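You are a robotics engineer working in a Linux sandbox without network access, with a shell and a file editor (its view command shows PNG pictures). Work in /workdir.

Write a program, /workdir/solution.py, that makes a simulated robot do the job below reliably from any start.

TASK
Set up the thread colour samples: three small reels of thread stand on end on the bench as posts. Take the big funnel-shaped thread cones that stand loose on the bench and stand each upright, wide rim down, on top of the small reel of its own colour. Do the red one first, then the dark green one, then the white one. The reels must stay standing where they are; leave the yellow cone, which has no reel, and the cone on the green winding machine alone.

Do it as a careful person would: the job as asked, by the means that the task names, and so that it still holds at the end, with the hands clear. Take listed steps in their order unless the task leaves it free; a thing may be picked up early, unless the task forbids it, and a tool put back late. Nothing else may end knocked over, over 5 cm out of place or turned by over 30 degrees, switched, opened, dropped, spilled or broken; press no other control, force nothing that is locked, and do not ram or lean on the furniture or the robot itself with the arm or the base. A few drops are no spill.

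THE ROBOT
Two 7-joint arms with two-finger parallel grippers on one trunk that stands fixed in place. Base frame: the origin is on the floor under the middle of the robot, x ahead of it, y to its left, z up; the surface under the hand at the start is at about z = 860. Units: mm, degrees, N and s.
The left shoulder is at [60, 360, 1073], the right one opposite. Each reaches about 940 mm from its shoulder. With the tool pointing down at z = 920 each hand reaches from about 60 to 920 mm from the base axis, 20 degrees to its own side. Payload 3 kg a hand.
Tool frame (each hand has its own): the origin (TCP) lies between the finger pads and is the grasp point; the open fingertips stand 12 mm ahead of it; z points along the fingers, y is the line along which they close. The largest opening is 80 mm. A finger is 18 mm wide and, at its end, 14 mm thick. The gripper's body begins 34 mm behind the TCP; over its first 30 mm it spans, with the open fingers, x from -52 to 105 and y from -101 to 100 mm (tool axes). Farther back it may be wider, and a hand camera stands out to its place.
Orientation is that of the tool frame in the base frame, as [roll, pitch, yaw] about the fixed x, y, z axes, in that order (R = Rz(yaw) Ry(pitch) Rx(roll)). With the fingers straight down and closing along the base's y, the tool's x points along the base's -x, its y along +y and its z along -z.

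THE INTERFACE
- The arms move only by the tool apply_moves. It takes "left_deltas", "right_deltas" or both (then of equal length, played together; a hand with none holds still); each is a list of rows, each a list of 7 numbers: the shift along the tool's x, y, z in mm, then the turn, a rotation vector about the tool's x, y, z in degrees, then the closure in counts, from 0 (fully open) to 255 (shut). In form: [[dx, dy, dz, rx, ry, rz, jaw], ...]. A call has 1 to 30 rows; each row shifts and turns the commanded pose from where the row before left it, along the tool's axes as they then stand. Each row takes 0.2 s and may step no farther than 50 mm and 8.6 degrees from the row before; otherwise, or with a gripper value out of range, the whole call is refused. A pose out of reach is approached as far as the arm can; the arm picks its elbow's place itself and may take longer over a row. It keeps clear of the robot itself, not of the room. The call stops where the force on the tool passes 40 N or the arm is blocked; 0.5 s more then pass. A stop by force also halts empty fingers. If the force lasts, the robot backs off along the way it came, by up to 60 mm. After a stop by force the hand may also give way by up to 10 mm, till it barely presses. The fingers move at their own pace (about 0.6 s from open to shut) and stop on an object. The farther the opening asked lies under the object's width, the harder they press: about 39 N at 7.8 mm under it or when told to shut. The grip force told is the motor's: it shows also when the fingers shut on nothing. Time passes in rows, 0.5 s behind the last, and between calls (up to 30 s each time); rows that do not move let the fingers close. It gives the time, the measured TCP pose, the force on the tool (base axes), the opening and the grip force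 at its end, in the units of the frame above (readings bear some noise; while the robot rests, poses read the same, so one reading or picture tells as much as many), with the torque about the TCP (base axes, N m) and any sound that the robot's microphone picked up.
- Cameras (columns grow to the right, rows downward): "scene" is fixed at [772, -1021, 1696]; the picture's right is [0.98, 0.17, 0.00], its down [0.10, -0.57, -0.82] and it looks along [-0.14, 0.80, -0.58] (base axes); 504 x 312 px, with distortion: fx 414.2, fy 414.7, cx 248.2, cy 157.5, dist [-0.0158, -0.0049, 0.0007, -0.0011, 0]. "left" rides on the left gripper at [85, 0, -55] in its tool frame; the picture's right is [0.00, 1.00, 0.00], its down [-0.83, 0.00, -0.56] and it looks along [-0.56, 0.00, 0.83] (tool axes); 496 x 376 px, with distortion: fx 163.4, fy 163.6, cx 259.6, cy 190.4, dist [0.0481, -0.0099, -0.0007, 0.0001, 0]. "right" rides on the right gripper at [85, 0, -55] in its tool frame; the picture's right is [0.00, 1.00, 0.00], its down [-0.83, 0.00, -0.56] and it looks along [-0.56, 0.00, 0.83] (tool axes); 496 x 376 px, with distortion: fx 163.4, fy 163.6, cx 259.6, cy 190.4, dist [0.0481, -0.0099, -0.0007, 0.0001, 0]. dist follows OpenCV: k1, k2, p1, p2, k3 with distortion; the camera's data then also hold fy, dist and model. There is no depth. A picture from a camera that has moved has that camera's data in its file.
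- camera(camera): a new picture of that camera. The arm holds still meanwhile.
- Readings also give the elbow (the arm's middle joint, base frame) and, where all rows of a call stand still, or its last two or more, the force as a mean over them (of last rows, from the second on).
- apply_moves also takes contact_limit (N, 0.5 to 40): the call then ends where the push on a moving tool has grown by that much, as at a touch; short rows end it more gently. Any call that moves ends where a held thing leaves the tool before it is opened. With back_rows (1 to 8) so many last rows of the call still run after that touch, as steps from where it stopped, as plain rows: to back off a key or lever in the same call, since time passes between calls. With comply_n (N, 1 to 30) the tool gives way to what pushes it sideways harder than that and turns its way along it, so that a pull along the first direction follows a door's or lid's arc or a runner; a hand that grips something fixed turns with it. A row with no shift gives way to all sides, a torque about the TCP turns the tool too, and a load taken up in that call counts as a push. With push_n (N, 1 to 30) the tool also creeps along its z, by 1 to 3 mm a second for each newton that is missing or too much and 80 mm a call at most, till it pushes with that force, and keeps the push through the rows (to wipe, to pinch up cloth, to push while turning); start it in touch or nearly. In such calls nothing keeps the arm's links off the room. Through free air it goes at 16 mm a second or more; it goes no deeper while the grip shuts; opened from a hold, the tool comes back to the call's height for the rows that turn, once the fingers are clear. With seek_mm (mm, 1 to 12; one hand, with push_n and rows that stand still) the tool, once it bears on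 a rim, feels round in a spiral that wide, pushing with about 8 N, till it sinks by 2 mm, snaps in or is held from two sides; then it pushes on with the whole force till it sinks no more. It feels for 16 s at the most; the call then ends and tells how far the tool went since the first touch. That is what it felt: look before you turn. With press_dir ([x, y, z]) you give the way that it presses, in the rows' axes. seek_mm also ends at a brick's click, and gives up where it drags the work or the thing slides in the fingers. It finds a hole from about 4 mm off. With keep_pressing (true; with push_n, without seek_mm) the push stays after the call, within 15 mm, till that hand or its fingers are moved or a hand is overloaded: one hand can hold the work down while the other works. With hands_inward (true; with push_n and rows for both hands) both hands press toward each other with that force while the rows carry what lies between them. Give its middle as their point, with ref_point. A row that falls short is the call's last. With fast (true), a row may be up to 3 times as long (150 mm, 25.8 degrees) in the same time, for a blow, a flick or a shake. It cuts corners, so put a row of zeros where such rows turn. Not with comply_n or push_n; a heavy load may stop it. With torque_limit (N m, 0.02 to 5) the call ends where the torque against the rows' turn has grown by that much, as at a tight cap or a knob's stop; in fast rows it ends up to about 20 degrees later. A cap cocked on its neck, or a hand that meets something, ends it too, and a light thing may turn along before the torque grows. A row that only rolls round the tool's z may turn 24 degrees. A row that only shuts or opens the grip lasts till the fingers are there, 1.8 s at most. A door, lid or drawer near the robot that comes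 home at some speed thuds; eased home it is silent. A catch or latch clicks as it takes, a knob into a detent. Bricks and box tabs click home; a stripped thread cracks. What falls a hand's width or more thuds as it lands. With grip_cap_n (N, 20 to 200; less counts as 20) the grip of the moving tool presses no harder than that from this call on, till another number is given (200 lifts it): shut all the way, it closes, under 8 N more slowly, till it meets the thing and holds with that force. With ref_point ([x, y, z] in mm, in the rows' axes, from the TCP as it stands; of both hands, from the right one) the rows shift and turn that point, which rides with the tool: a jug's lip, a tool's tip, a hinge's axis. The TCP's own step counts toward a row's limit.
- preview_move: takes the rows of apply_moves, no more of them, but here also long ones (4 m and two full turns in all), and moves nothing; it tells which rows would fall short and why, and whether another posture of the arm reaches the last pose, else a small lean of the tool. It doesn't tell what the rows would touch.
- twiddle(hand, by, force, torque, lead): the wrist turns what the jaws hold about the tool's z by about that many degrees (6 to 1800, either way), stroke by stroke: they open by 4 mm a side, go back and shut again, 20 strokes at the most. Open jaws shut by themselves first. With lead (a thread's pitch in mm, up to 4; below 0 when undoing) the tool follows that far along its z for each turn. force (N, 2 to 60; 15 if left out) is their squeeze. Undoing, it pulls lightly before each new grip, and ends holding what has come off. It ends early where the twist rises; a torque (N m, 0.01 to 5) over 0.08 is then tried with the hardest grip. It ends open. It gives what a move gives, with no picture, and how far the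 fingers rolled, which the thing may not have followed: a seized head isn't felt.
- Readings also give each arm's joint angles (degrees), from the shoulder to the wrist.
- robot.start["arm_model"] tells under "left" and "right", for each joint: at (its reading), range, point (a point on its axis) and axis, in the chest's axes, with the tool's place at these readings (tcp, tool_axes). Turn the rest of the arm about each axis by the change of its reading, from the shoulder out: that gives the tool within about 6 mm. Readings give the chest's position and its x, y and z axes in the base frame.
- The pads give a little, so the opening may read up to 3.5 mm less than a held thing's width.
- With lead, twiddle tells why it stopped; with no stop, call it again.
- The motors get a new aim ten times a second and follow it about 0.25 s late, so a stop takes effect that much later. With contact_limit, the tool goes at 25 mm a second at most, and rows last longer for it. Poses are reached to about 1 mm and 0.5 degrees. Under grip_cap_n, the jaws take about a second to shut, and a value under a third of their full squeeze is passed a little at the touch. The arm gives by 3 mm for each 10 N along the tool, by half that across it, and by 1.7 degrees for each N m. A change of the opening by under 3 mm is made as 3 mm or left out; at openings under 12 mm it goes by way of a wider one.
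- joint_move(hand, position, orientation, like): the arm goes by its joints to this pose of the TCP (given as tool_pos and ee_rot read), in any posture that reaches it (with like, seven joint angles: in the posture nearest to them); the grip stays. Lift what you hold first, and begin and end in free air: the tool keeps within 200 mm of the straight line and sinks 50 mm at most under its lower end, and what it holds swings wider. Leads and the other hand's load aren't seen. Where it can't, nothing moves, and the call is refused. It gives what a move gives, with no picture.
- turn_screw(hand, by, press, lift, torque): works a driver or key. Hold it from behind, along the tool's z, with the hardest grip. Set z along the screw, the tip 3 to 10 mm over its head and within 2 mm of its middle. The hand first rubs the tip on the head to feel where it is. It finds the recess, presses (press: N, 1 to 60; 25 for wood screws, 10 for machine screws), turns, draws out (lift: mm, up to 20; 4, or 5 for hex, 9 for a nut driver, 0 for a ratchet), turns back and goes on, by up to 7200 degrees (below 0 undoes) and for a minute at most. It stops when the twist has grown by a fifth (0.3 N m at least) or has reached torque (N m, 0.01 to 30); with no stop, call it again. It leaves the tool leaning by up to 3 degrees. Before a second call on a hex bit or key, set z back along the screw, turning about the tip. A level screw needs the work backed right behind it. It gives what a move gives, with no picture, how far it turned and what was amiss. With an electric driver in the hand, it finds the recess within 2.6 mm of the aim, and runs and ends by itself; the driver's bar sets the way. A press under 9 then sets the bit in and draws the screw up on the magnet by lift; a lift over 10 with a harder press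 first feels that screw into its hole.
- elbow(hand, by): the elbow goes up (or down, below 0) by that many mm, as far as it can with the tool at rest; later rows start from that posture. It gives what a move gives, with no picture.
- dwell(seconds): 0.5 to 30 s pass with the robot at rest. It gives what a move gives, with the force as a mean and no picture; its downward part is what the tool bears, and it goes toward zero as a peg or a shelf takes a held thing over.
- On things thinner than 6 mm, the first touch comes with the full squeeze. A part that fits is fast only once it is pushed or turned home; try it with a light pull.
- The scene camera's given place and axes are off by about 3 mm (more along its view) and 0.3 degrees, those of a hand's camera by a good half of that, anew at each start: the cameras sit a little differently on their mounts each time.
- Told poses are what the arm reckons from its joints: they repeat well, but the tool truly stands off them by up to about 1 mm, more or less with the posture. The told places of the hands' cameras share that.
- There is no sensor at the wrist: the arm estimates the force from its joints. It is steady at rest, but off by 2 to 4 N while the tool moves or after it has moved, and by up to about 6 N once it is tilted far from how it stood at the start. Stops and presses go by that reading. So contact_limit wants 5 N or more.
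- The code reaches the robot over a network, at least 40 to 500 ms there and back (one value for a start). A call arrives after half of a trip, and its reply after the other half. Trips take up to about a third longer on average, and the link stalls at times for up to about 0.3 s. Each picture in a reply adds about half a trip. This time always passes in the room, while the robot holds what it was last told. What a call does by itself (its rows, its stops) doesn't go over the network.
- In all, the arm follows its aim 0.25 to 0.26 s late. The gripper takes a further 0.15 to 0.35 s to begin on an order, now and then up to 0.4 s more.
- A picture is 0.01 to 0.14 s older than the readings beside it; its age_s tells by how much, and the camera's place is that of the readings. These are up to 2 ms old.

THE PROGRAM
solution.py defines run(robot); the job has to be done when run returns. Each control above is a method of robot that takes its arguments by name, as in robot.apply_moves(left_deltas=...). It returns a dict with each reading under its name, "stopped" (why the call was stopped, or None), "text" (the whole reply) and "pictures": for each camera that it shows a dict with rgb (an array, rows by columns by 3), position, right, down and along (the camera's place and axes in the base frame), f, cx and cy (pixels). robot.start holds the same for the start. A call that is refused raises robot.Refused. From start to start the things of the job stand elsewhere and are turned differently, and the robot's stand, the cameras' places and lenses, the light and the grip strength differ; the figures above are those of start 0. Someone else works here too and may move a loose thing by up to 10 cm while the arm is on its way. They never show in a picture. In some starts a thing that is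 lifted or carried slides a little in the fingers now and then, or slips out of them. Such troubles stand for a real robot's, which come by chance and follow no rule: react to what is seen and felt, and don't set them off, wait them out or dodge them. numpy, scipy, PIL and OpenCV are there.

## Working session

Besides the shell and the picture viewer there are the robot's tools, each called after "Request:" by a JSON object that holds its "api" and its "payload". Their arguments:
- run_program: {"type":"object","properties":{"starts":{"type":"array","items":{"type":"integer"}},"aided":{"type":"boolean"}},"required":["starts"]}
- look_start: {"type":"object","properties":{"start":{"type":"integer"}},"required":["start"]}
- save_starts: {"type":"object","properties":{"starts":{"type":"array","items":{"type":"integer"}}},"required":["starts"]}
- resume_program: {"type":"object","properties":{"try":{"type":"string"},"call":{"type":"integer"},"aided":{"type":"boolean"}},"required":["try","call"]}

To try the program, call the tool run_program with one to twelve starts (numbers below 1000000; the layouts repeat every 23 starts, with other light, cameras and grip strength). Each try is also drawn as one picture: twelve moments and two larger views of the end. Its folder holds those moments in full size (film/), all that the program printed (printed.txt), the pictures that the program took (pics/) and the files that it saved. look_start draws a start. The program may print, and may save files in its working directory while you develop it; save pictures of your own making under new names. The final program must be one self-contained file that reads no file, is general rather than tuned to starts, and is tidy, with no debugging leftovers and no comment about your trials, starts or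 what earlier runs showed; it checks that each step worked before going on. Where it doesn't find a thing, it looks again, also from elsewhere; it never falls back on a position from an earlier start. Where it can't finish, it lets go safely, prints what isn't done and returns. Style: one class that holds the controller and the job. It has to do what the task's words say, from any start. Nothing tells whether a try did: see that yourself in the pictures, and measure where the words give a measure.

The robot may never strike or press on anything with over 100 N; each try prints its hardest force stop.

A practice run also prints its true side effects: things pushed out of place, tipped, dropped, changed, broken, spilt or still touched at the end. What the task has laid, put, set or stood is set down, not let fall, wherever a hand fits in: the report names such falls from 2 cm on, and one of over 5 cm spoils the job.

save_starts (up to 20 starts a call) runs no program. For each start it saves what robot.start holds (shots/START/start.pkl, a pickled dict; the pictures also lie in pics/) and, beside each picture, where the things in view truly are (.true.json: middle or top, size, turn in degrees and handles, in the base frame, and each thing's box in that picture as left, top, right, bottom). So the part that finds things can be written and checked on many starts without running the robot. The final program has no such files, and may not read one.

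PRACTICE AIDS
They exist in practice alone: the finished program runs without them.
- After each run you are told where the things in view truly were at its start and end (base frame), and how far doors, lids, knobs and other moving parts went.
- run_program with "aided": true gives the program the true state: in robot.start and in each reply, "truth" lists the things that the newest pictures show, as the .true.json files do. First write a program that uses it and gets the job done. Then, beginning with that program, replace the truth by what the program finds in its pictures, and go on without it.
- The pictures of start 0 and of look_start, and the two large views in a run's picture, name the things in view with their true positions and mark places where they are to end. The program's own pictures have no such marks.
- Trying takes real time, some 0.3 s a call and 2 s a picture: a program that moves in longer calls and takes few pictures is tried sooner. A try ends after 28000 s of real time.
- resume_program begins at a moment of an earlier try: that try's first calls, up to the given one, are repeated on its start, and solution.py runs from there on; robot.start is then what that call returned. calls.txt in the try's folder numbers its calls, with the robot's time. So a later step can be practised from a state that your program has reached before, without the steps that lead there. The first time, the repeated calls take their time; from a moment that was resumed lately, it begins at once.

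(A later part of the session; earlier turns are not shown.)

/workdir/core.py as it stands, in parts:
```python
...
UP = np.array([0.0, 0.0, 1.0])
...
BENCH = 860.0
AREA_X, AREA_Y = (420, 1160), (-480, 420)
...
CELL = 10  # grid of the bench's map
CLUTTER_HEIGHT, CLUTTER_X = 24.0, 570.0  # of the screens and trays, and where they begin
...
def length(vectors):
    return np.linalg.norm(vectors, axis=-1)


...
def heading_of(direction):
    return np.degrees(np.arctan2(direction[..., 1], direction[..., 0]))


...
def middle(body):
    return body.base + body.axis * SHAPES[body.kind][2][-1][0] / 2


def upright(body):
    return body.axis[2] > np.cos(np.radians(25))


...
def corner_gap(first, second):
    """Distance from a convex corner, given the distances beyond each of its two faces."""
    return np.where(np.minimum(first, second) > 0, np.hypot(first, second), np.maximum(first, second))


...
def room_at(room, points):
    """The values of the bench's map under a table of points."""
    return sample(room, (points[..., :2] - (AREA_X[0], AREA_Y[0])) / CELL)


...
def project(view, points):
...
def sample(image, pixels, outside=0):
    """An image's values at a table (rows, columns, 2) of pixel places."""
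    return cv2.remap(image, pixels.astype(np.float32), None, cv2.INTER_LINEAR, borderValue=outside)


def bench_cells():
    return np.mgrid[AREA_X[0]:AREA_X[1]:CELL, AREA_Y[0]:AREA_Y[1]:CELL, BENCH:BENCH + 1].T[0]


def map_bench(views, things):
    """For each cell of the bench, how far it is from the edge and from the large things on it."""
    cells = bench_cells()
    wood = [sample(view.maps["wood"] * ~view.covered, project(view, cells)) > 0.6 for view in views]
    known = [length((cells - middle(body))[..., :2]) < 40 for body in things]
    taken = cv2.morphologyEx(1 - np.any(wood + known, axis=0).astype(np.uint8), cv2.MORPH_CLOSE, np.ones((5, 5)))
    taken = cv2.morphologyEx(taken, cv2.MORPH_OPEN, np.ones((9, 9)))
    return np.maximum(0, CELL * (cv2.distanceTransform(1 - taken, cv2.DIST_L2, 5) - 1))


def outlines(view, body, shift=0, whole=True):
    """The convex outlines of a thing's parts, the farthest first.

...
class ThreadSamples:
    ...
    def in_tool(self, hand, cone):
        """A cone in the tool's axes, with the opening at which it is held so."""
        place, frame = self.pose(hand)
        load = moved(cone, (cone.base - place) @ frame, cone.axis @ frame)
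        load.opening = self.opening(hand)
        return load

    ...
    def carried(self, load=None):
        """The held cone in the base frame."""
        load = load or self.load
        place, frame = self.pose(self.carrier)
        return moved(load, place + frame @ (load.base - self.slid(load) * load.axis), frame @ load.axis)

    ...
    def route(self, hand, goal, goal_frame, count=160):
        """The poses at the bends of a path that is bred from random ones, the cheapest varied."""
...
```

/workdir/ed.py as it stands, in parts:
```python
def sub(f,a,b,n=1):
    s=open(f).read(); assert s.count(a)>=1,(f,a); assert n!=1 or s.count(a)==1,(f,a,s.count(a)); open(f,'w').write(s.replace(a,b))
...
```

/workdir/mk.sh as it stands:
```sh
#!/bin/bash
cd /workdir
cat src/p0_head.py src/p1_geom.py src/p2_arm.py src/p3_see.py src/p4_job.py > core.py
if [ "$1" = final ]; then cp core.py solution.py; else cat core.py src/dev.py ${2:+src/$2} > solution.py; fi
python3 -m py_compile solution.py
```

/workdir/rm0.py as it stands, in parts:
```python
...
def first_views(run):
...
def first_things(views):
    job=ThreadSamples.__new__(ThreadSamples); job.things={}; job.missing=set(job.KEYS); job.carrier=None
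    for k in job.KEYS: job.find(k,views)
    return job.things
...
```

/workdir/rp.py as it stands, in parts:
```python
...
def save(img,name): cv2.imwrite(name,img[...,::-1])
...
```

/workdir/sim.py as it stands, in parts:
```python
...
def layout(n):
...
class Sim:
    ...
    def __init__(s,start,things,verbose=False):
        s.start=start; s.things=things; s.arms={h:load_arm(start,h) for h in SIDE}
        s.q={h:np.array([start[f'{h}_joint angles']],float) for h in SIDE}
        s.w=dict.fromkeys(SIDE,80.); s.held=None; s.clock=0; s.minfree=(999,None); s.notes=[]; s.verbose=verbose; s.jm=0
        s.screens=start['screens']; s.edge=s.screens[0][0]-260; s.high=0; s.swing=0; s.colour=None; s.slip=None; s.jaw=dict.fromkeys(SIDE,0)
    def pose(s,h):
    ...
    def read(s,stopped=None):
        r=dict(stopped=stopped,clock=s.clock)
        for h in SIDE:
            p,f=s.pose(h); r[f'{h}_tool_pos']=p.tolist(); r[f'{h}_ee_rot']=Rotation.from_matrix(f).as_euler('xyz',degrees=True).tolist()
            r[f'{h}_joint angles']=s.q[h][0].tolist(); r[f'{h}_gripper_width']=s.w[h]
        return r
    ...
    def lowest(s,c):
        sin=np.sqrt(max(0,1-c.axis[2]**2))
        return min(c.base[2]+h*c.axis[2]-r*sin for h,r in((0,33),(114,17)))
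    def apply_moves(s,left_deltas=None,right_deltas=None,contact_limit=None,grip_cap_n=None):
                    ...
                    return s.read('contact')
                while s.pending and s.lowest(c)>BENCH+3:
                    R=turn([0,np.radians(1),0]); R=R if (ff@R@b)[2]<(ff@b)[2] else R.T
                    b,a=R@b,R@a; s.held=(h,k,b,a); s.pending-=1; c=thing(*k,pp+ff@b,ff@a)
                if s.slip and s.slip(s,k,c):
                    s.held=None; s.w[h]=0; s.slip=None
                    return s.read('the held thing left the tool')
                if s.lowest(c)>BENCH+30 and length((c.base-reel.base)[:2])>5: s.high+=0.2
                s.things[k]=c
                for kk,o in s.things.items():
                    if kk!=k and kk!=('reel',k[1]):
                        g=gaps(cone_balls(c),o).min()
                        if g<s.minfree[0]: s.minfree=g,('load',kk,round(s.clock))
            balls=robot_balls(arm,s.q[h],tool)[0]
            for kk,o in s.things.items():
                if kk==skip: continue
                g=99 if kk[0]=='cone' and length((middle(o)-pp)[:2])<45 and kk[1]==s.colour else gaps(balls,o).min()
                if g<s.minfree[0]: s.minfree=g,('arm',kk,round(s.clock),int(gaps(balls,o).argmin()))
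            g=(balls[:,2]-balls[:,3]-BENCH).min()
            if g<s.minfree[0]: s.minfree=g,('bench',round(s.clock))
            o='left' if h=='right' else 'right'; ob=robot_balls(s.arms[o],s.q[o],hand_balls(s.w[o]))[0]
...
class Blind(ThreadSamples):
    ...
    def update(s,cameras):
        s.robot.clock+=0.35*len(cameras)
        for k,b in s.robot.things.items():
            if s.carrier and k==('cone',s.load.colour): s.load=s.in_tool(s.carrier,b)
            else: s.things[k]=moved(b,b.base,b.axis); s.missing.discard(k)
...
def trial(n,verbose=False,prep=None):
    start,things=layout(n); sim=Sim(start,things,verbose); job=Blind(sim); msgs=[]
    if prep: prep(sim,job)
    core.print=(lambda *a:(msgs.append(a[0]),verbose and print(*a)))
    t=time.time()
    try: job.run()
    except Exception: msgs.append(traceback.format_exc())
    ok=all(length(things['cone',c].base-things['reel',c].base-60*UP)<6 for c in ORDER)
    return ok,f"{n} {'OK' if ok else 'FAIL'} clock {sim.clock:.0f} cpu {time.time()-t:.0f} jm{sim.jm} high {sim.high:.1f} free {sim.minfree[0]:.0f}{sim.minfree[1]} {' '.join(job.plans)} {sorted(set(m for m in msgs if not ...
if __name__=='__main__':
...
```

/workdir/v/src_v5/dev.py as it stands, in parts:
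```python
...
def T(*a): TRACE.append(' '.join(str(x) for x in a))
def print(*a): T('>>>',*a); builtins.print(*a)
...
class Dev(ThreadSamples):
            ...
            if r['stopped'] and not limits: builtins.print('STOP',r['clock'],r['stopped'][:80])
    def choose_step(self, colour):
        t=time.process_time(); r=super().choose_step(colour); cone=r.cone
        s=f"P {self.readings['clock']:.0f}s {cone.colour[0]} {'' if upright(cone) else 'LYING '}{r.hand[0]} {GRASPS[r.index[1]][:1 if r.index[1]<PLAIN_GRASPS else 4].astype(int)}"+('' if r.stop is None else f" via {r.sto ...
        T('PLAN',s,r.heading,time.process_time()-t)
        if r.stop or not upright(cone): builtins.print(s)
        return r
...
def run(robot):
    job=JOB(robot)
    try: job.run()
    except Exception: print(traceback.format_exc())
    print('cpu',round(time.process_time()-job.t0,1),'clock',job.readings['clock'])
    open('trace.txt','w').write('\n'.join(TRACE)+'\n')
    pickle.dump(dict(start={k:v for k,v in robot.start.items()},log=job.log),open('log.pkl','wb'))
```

View /workdir/chk_map.png

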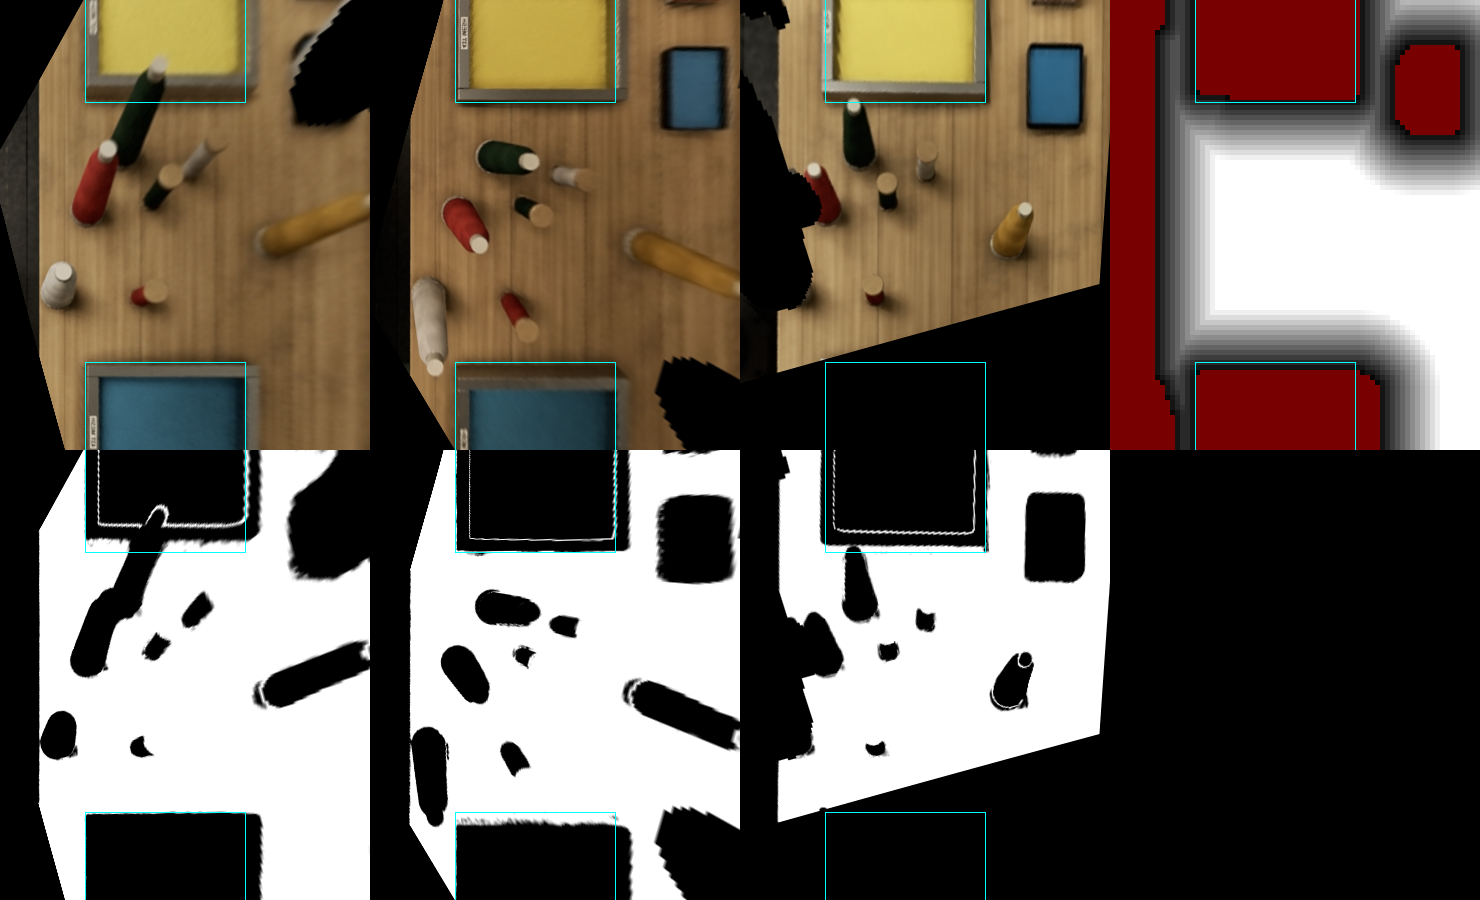

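```bash
cd /workdir; python3 - <<'E'
s=open('src/dev.py').read()
s=s.replace("""    def choose_step(self, colour):""","""    def route(self, hand, goal, goal_frame):
        places,frames=super().route(hand,goal,goal_frame)
        if hand==self.carrier:
            load=self.in_tool(hand,self.carried()); feet=np.vstack([self.carried().base,places+frames@load.base])
            T('ROUTE',' '.join(f"{np.round(f).astype(int).tolist()}r{r:.0f}" for f,r in zip(feet,room_at(self.room,feet[:,None])[:,0])),'turn',np.round(heading_of(frames[:,:,1])).tolist())
        return places,frames
    def choose_step(self, colour):""")
s=s.replace("log=job.log)","log=job.log,room=job.room)")
open('src/dev.py','w').write(s)
E
./mk.sh
```

```text
(no output)
```

Request:
{"api": "run_program", "payload": {"starts": [1025,1031], "aided": true}}

```text
start 1025: the program ran to its end; ended at 162 s after 93 calls; force stops 0; side effects: none; picture: runs/019_start1025/film.png
truly, at the start (base frame, mm): thread cone middle [595.0, -57.0, 917.0], turned -16.0 degrees; reel of thread middle [695.0, 116.0, 890.0], turned -18.0 degrees; thread cone middle [663.0, -168.0, 917.0], turned -4.0 degrees; reel of thread middle [720.0, -73.0, 890.0], turned 106.0 degrees; thread cone middle [536.0, 105.0, 917.0], turned -174.0 degrees; reel of thread middle [795.0, -132.0, 890.0], turned -125.0 degrees; coated screen middle [750.0, 370.0, 871.0], turned -90.0 degrees; bare screen middle [750.0, -400.0, 871.0], turned -90.0 degrees
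truly, at the end (base frame, mm): thread cone middle [697.0, 116.0, 977.0], turned -28.0 degrees; reel of thread middle [695.0, 116.0, 890.0], turned -18.0 degrees; thread cone middle [720.0, -71.0, 977.0], turned -1.0 degrees; reel of thread middle [720.0, -73.0, 890.0], turned 106.0 degrees; thread cone middle [797.0, -132.0, 977.0], turned 139.0 degrees; reel of thread middle [795.0, -132.0, 890.0], turned -125.0 degrees; coated screen middle [750.0, 370.0, 871.0], turned -90.0 degrees; bare screen middle [750.0, -400.0, 871.0], turned -90.0 degrees
The red cone: the cone slid too far in the fingers.
All three cones stand on their reels.
cpu 15.1 clock 160.0

start 1031: the program ran to its end; ended at 145 s after 102 calls; force stops 0; side effects: none; picture: runs/019_start1031/film.png
truly, at the start (base frame, mm): thread cone middle [766.0, 67.0, 917.0], turned 13.0 degrees; reel of thread middle [861.0, 125.0, 890.0], turned 58.0 degrees; thread cone middle [664.0, -172.0, 917.0], turned -134.0 degrees; reel of thread middle [856.0, -25.0, 890.0], turned 66.0 degrees; thread cone middle [607.0, 43.0, 917.0], turned 46.0 degrees; reel of thread middle [821.0, -152.0, 890.0], turned -149.0 degrees; bare screen middle [800.0, -400.0, 871.0], turned -90.0 degrees
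truly, at the end (base frame, mm): thread cone middle [863.0, 124.0, 977.0], turned 13.0 degrees; reel of thread middle [861.0, 125.0, 890.0], turned 58.0 degrees; thread cone middle [855.0, -24.0, 977.0], turned -132.0 degrees; reel of thread middle [856.0, -25.0, 890.0], turned 66.0 degrees; thread cone middle [823.0, -149.0, 977.0], turned 36.0 degrees; reel of thread middle [821.0, -152.0, 890.0], turned -149.0 degrees; coated screen middle [800.0, 370.0, 871.0], turned -90.0 degrees; bare screen middle [800.0, -400.0, 871.0], turned -90.0 degrees
truly, parts that move: exposure unit power switch slides from 0 (shut) to 16 (open) mm: -0 at the start, -0 to -0 on the way, -0 at the end
STOP 26.3 stopped in row 3 (left hand): the held thing left the tool; the commanded pose i
The red cone: the cone slipped out of the fingers.
The white cone: the cone slid too far in the fingers.
All three cones stand on their reels.
cpu 16.7 clock 144.0
```

```bash
cd /workdir; grep -E "ROUTE|PLAN" runs/019_start1025/trace.txt | cut -c1-330; echo; grep -E "ROUTE|PLAN" runs/019_start1031/trace.txt | cut -c1-330; cat mc.py; cat mcr.sh
```

```text
PLAN P 4s r l [20] -38.11838572684368 0.09986269200000031
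PLAN P 13s r r [20] 57.908415236375724 0.10370329000000034
ROUTE [545, 15, 875]r45 [553, -11, 875]r53 [589, 1, 875]r89 [636, 18, 875]r137 [650, 27, 877]r150 [664, 55, 944]r164 [694, 118, 944]r142 turn [147.0, 146.0, 146.0, 146.0, 147.0, 147.0]
PLAN P 46s r r [12] 20.82684480416028 0.10182947499999973
ROUTE [645, 17, 875]r145 [650, 23, 875]r150 [657, 34, 875]r157 [662, 40, 875]r162 [662, 40, 944]r162 [695, 117, 944]r143 turn [112.0, 114.0, 115.0, 115.0, 115.0]
PLAN P 77s g l [20] -41.271468591147396 0.1165167940000007
ROUTE [662, -167, 874]r123 [662, -167, 875]r123 [660, -152, 875]r138 [648, -143, 887]r147 [646, -128, 887]r146 [654, -116, 944]r154 [720, -71, 944]r219 turn [49.0, 49.0, 50.0, 51.0, 51.0, 51.0]
PLAN P 114s w r [12] 44.30369942647952 0.10592765500000034
ROUTE [535, 104, 875]r35 [632, 48, 875]r132 [572, -11, 921]r72 [563, -7, 948]r62 [667, -187, 948]r103 [796, -131, 959]r159 [796, -131, 944]r159 turn [132.0, 132.0, 120.0, 101.0, 87.0, 87.0]

PLAN P 4s r l [20] -22.406210152751353 0.10054895299999966
PLAN P 11s r l [27] -17.158019506763107 0.10301566699999976
ROUTE [795, 132, 875]r108 [795, 132, 875]r108 [782, 124, 875]r116 [777, 113, 875]r127 [774, 105, 875]r135 [784, 106, 944]r134 [864, 127, 944]r113 turn [72.0, 73.0, 73.0, 74.0, 74.0, 74.0]
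PLAN P 29s r l [33] -19.509299621817856 0.10392620000000008
ROUTE [781, 104, 875]r136 [762, 93, 875]r147 [766, 91, 875]r149 [772, 90, 875]r150 [776, 89, 875]r151 [795, 100, 944]r140 [864, 125, 944]r115 turn [59.0, 59.0, 57.0, 57.0, 68.0, 68.0]
ROUTE [865, 125, 940]r115 [865, 125, 944]r115 [864, 125, 944]r115 [864, 125, 944]r115 [864, 125, 944]r115 [864, 125, 944]r115 turn [68.0, 68.0, 68.0, 68.0, 68.0]
PLAN P 59s g r [27] 17.453650314289895 0.1089262479999995
ROUTE [666, -169, 875]r111 [694, -147, 875]r133 [734, -89, 875]r184 [769, -54, 875]r219 [781, -54, 944]r226 [857, -25, 944]r255 turn [109.0, 108.0, 108.0, 107.0, 107.0]
PLAN P 90s w r [20] 36.506858769148074 0.10474135200000134
ROUTE [606, 45, 875]r56 [646, -9, 875]r96 [683, -89, 875]r132 [722, -143, 875]r137 [750, -155, 944]r125 [822, -150, 944]r130 turn [126.0, 126.0, 125.0, 125.0, 125.0]
PLAN P 112s w r [27] 18.39476374120497 0.10478711100000027
ROUTE [722, -139, 874]r141 [722, -139, 875]r141 [726, -144, 875]r136 [730, -151, 875]r129 [735, -156, 875]r124 [744, -156, 944]r124 [821, -149, 944]r131 turn [108.0, 107.0, 106.0, 105.0, 105.0, 105.0]
from sim import *
def surf(c):
    a=np.arange(16)*np.pi/8; R=tipping(UP,c.axis)
    p=np.array([[r*np.cos(t),r*np.sin(t),h] for h,r in((0,33),(25,29),(50,26),(75,23),(97,20.5),(114,11)) for t in a])
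    return np.column_stack([c.base+p@R.T,np.zeros(len(p))])
def gap(c,th,k):
    out=99
    for kk,o in th.items():
        if kk==k: continue
        P=surf(c)
        if o.base[2]>BENCH+45: P=P[P[:,2]>BENCH+58]
        if len(P): out=min(out,gaps(P,o).min())
    return out
def make(seed):
    rng=np.random.default_rng(seed); n=seed%23; info={}
    def prep(sim,job):
        col=ORDER[rng.integers(3)]; sim.swing=rng.choice([0,8,15,25]); trig=rng.uniform(45,65)
        def slip(s,k,c):
            if k[1]!=col or s.lowest(c)<BENCH+trig: return False
            for _ in range(200):
                h=rng.uniform(0,360); d=np.array([np.cos(np.radians(h)),np.sin(np.radians(h)),0])
                f=thing(*k,*resting(c.base+d*(57+rng.uniform(20,60)),h,LYING))
                ok=lambda f: gap(f,s.things,k)>0 and (room_at(job.room,surf(f)[None])>0).all()
                if ok(f): break
            apex=f.base+240*f.axis; a=rng.normal(0,15)
            for _ in range(int(abs(a)*2)):
                R=turn(np.radians(0.5*np.sign(a))*UP); g=thing(*k,apex+R@(f.base-apex),R@f.axis)
                if not ok(g): break
                f=g
            s.things[k]=f; s.minfree=(999,None)
            info.update(p=middle(f).round(),h=round(heading_of(f.axis)),sw=s.swing,gap=round(gap(f,s.things,k)),things=copy.deepcopy(s.things),colour=col)
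            return True
        sim.slip=slip
    return n,prep,info
if __name__=='__main__':
    v='-v' in sys.argv
    for seed in [int(a) for a in sys.argv[1:] if a!='-v']:
        n,prep,info=make(seed); ok,s=trial(n,v,prep)
        pickle.dump(info,open(f'mc/{seed}.pkl','wb'))
        print(f"s{seed}",info['p'][:2],'h',info['h'],'sw',info['sw'],'gap',info['gap'],s.replace('The ','').replace(' cone','').replace('the slipped out of the fingers.','slip'),flush=True)
#!/bin/bash
# run seeds on two cores
export OMP_NUM_THREADS=1 OPENBLAS_NUM_THREADS=1
cd /workdir; echo "$@" | tr ' ' '\n' | xargs -P2 -n3 python3 mc.py > r1.txt 2>&1
echo OK $(grep -c " OK " r1.txt) of $(wc -l < r1.txt)
```

```bash
cd /workdir; export OMP_NUM_THREADS=1 OPENBLAS_NUM_THREADS=1; python3 - <<'E'
s=open('sim.py').read()
s=s.replace("""                s.things[k]=c
                for kk,o""","""                s.things[k]=c
                for cx,cy in s.screens:
                    g=corner_gap(corner_gap(abs(c.base[0]-cx)-160,abs(c.base[1]-cy)-125)-33,s.lowest(c)-BENCH-22)
                    if upright(c) and g<s.scr[0]: s.scr=float(g),c.base.round()
                for kk,o""")
s=s.replace("s.screens=start['screens'];","s.screens=start['screens']; s.scr=(999,None);")
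s=s.replace("high {sim.high:.1f}","high {sim.high:.1f} scr {sim.scr[0]:.0f}{sim.scr[1]}")
open('sim.py','w').write(s)
E
cat > t3.py <<'E'
from sim import *
import rm0,sys
run=sys.argv[1]; cx,cy=map(float,sys.argv[2:4])
views=rm0.first_views(run); things=rm0.first_things(views); room=map_bench(views,things.values())
for seed in range(int(sys.argv[4]),int(sys.argv[5])):
    def prep(sim,job):
        sim.things.clear(); sim.things.update(copy.deepcopy(things)); sim.screens=[(cx,cy),(cx,cy+770)]; job.room=room; job.random=np.random.default_rng(seed)
    print(seed,trial(13,False,prep)[1],flush=True)
E
python3 t3.py runs/018_start1025 750 -400 0 8 > r1.txt & python3 t3.py runs/018_start1025 750 -400 8 16 > r2.txt; wait; cat r1.txt r2.txt
```

```text
0 13 OK clock 95 cpu 7 jm0 high 3.4 scr -7[ 750. -250.  875.] free 27('load', ('reel', 'green'), 18) r:l20 g:l20 w:r12 [] []
1 13 OK clock 95 cpu 7 jm0 high 3.2 scr 2[ 793. -240.  875.] free 17('arm', ('cone', 'green'), 76, 14) r:l20 g:l20 w:r12 [] []
2 13 OK clock 96 cpu 7 jm0 high 6.8 scr 72[ 662. -170.  860.] free 24('load', ('cone', 'green'), 80) r:l20 g:l20 w:r12 [] []
3 13 OK clock 95 cpu 6 jm0 high 7.8 scr 72[ 662. -170.  860.] free 29('load', ('reel', 'green'), 18) r:l20 g:l20 w:r12 [] []
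4 13 OK clock 92 cpu 6 jm0 high 6.4 scr 72[ 662. -170.  860.] free 21('load', ('cone', 'green'), 75) r:l20 g:l20 w:r12 [] []
5 13 OK clock 95 cpu 6 jm0 high 3.4 scr 29[ 774. -213.  875.] free 13('arm', ('cone', 'green'), 77, 14) r:l20 g:l20 w:r12 [] []
6 13 OK clock 95 cpu 7 jm0 high 3.8 scr 12[ 821. -230.  875.] free 24('arm', ('cone', 'green'), 77, 14) r:l20 g:l20 w:r12 [] []
7 13 OK clock 95 cpu 7 jm0 high 3.6 scr 21[ 785. -221.  875.] free 20('arm', ('cone', 'green'), 76, 14) r:l20 g:l20 w:r12 [] []
8 13 OK clock 94 cpu 7 jm0 high 6.2 scr 72[ 662. -170.  860.] free 19('load', ('cone', 'green'), 78) r:l20 g:l20 w:r12 [] []
9 13 OK clock 94 cpu 7 jm0 high 3.2 scr -4[ 694. -246.  875.] free 22('arm', ('cone', 'green'), 74, 20) r:l20 g:l20 w:r12 [] []
10 13 OK clock 96 cpu 7 jm0 high 5.0 scr 46[ 557. -207.  900.] free 17('arm', ('cone', 'green'), 80, 5) r:l20 g:l20 w:r12 [] []
11 13 OK clock 93 cpu 6 jm0 high 3.6 scr 9[ 749. -233.  875.] free 24('arm', ('cone', 'green'), 74, 20) r:l20 g:l20 w:r12 [] []
12 13 OK clock 93 cpu 6 jm0 high 5.2 scr 71[ 647. -171.  875.] free 23('load', ('cone', 'green'), 78) r:l20 g:l20 w:r12 [] []
13 13 OK clock 94 cpu 6 jm0 high 6.0 scr 72[ 662. -170.  860.] free 8('load', ('cone', 'green'), 78) r:l20 g:l20 w:r12 [] []
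14 13 OK clock 92 cpu 6 jm0 high 7.0 scr 72[ 662. -170.  860.] free 11('load', ('cone', 'green'), 75) r:l20 g:l20 w:r12 [] []
15 13 OK clock 93 cpu 6 jm0 high 7.0 scr 72[ 662. -170.  860.] free 25('load', ('reel', 'green'), 19) r:l20 g:l20 w:r12 [] []
```

View /workdir/runs/018_start1025/film/08_99s.png

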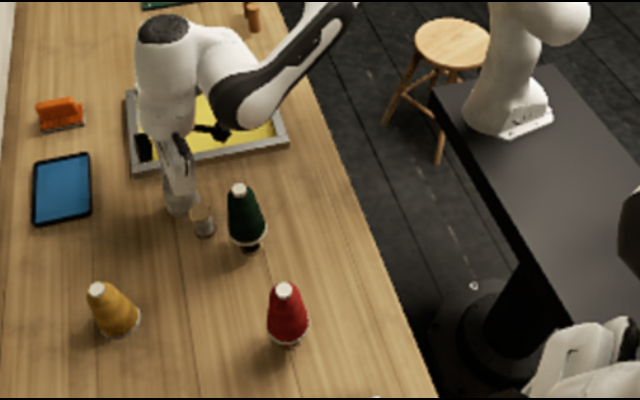

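```bash
cd /workdir; export OMP_NUM_THREADS=1 OPENBLAS_NUM_THREADS=1; cat ed.py; cat > t4.py <<'E'
import rm0,glob,pickle,json,os
from core import *
import sim
def old_map(views, things):
    cells = bench_cells()
    wood = [sample(view.maps["wood"] * ~view.covered, project(view, cells)) > 0.6 for view in views]
    known = [length((cells - middle(body))[..., :2]) < 40 for body in things]
    taken = cv2.morphologyEx(1 - np.any(wood + known, axis=0).astype(np.uint8), cv2.MORPH_CLOSE, np.ones((5, 5)))
    taken = cv2.morphologyEx(taken, cv2.MORPH_OPEN, np.ones((9, 9)))
    return np.maximum(0, CELL * (cv2.distanceTransform(1 - taken, cv2.DIST_L2, 5) - 1))
cache=pickle.load(open('first.pkl','rb')) if os.path.exists('first.pkl') else {}
tiles=[]
for run in sorted(glob.glob('runs/01[278]_start*')):
    n=int(run.split('start')[1])%23
    views=rm0.first_views(run)
    if run not in cache: cache[run]=rm0.first_things(views)
    things=cache[run]
    screens=sim.layout(n)[0]['screens']
    P=np.mgrid[500:1000:2,-470:410:2].T.astype(float)
    d=np.min([corner_gap(abs(P[...,0]-cx)-160,abs(P[...,1]-cy)-125) for cx,cy in screens],axis=0)
    out=[]
    for f in (old_map,map_bench):
        room=f(views,things.values()); r=room_at(room,P)
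        band=(d>30)&(d<36)&(P[...,0]>620)&(P[...,0]<900)
        over=(r-d)[band]
        out.append(f"over max {over.max():4.0f} med {np.median(over):4.0f} min {over.min():4.0f} free {(room>55).sum()}")
    img=np.dstack([np.clip(room*2,0,255)]*3).astype(np.uint8); img[room==0]=(120,0,0); img=cv2.resize(img,None,fx=2,fy=2,interpolation=0)
    for cx,cy in screens: cv2.rectangle(img,(int((cx-160-AREA_X[0])/5)+1,int((cy-125-AREA_Y[0])/5)+1),(int((cx+160-AREA_X[0])/5)+1,int((cy+125-AREA_Y[0])/5)+1),(0,255,255),1)
    tiles.append(np.pad(img,((2,2),(2,2),(0,0))))
    print(run[5:],n,' | '.join(out))
pickle.dump(cache,open('first.pkl','wb'))
from PIL import Image
Image.fromarray(np.vstack([np.hstack(tiles[i:i+9]) for i in range(0,36,9)])).save('chk_maps.png')
E
python3 - <<'E'
from ed import *
sub(S,'''    """For each cell of the bench, how far it is from the edge and from the large things on it."""
    cells = bench_cells()
    wood = [sample(view.maps["wood"] * ~view.covered, project(view, cells)) > 0.6 for view in views]
    known = [length((cells - middle(body))[..., :2]) < 40 for body in things]
    taken = cv2.morphologyEx(1 - np.any(wood + known, axis=0).astype(np.uint8), cv2.MORPH_CLOSE, np.ones((5, 5)))
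    taken = cv2.morphologyEx(taken, cv2.MORPH_OPEN, np.ones((9, 9)))
''','''    """For each cell of the bench, how far it is from the edge and from the large things on it.

    Their sides may mirror the wood, so it must show at the height of their tops as well.
    """
    cells = bench_cells()
    wood = np.array([[sample(view.maps["wood"] * ~view.covered, project(view, cells + height * UP)) > 0.6
                      for height in (0, CLUTTER_HEIGHT)] for view in views]).any(axis=0).all(axis=0)
    known = [length((cells - middle(body))[..., :2]) < 40 for body in things]
    taken = cv2.morphologyEx(1 - np.any([wood, *known], axis=0).astype(np.uint8), cv2.MORPH_CLOSE, np.ones((5, 5)))
    taken = cv2.morphologyEx(taken, cv2.MORPH_OPEN, np.ones((9, 9)))
''')
E
./mk.sh; python3 t4.py
```

```text
def sub(f,a,b,n=1):
    s=open(f).read(); assert s.count(a)>=1,(f,a); assert n!=1 or s.count(a)==1,(f,a,s.count(a)); open(f,'w').write(s.replace(a,b))
def between(f,a,b,new):
    s=open(f).read(); i=s.index(a); j=s.index(b,i); open(f,'w').write(s[:i]+new+s[j:])
H,G,A,S,J=['src/'+n for n in('p0_head.py','p1_geom.py','p2_arm.py','p3_see.py','p4_job.py')]
012_start1000 11 over max   25 med   15 min   -5 free 2865 | over max   -5 med   -5 min  -15 free 2680
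012_start1001 12 over max   25 med   16 min    5 free 2957 | over max    5 med    0 min   -5 free 2757
012_start1002 13 over max   15 med    5 min    5 free 2850 | over max   -5 med   -5 min  -15 free 2671
012_start1003 14 over max   25 med    7 min   -5 free 2823 | over max   -5 med   -5 min  -15 free 2677
012_start1004 15 over max   28 med    5 min   -5 free 2477 | over max   -4 med  -10 min  -15 free 2358
012_start1005 16 over max   18 med   11 min   -5 free 2403 | over max    0 med   -6 min  -15 free 2280
012_start1006 17 over max   15 med    5 min    5 free 2884 | over max   -5 med   -9 min  -15 free 2738
012_start1007 18 over max   18 med    5 min   -5 free 2488 | over max    0 med   -6 min  -15 free 2382
012_start1008 19 over max   15 med    3 min   -5 free 2474 | over max    0 med   -5 min  -15 free 2376
012_start1009 20 over max   25 med   15 min   -5 free 2901 | over max    5 med   -9 min  -15 free 2723
012_start1010 21 over max   25 med   15 min    5 free 2875 | over max   15 med    5 min   -5 free 2750
012_start1011 22 over max    7 med   -5 min   -5 free 2614 | over max   -5 med   -9 min  -15 free 2528
017_start1012 0 over max   15 med    2 min   -5 free 2758 | over max   -5 med  -15 min  -15 free 2420
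017_start1013 1 over max   24 med   15 min    5 free 2882 | over max   -5 med   -5 min  -15 free 2718
017_start1014 2 over max   18 med   11 min   -5 free 2497 | over max    0 med   -5 min   -5 free 2397
017_start1015 3 over max   13 med    5 min   -5 free 2773 | over max   -5 med   -9 min  -15 free 2649
017_start1016 4 over max   15 med   15 min    5 free 2907 | over max   -5 med   -9 min  -15 free 2712
017_start1017 5 over max   15 med    5 min   -5 free 2776 | over max   -5 med  -10 min  -15 free 2665
017_start1018 6 over max   25 med   10 min   -5 free 2846 | over max   -5 med   -5 min  -15 free 2507
017_start1019 7 over max    8 med    3 min  -15 free 2341 | over max   -4 med  -15 min  -15 free 2226
017_start1020 8 over max    7 med    0 min   -5 free 2621 | over max   -5 med  -15 min  -15 free 2501
017_start1021 9 over max   16 med    6 min   -5 free 2504 | over max    0 med  -15 min  -15 free 2352
017_start1022 10 over max   25 med   10 min    5 free 2933 | over max   -5 med   -5 min   -5 free 2741
017_start1023 11 over max    5 med    0 min   -5 free 2769 | over max   -5 med   -9 min  -15 free 2689
018_start1024 12 over max   25 med   10 min   -5 free 2831 | over max    5 med   -5 min   -5 free 2690
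018_start1025 13 over max   24 med   15 min   15 free 2938 | over max   -5 med   -5 min  -15 free 2725
018_start1026 14 over max   15 med    5 min   -5 free 3409 | over max   -5 med   -5 min  -15 free 3209
018_start1027 15 over max   27 med   15 min    5 free 2601 | over max    0 med   -9 min  -15 free 2404
018_start1028 16 over max    8 med    5 min   -5 free 2356 | over max    0 med   -5 min   -6 free 2302
018_start1029 17 over max   15 med   10 min   -5 free 2838 | over max   -5 med   -5 min  -15 free 2728
018_start1030 18 over max   18 med   -5 min   -5 free 2462 | over max   -4 med   -5 min  -15 free 2386
018_start1031 19 over max   14 med    5 min   -5 free 2497 | over max    5 med   -6 min  -15 free 2388
018_start1032 20 over max   15 med    5 min   -5 free 2869 | over max    5 med  -15 min  -15 free 2682
018_start1033 21 over max   25 med    5 min   -5 free 2894 | over max    5 med   -5 min  -15 free 2748
018_start1034 22 over max   15 med    5 min   -5 free 2632 | over max    5 med   -9 min  -15 free 2535
018_start1035 0 over max   15 med   15 min    5 free 2880 | over max   -5 med   -5 min   -5 free 2748
```

View /workdir/chk_maps.png

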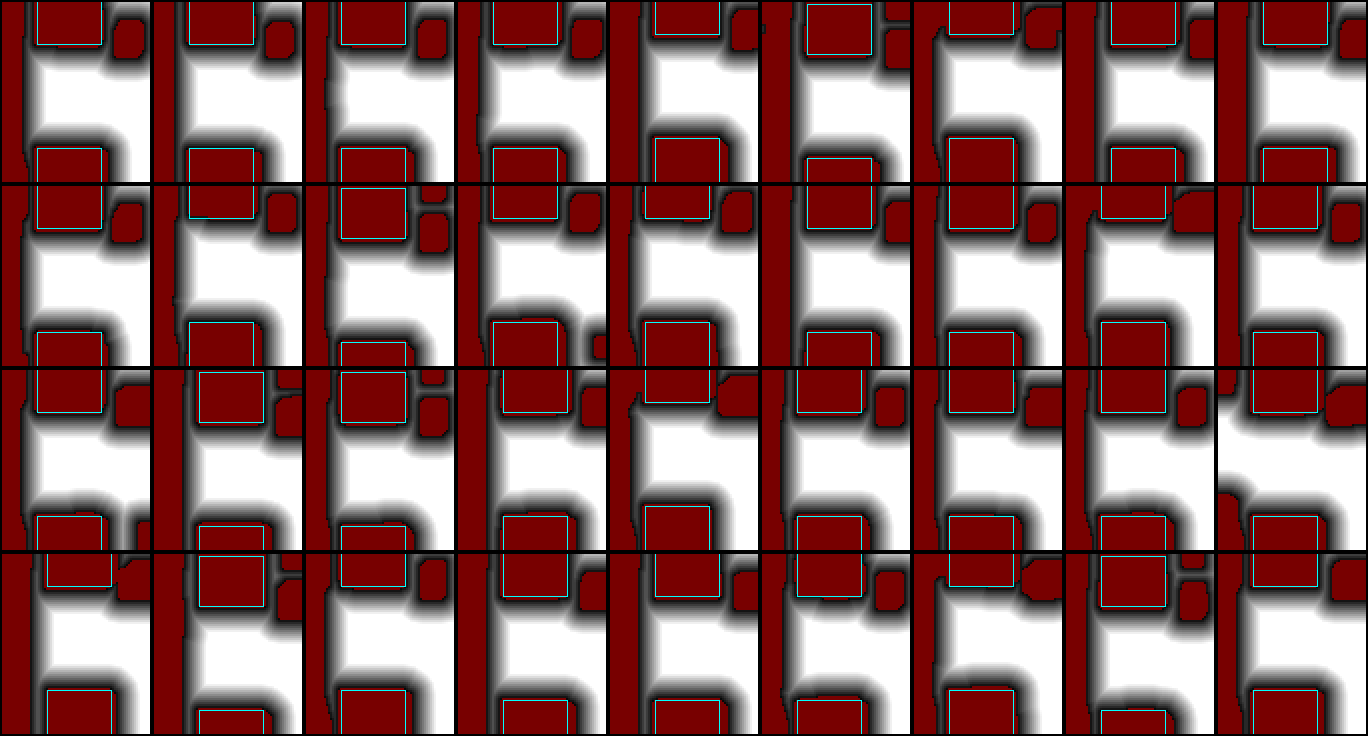

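```bash
cd /workdir; export OMP_NUM_THREADS=1 OPENBLAS_NUM_THREADS=1; python3 rm0.py runs/018_start1026 750 -400
```

```text
(no output)
```

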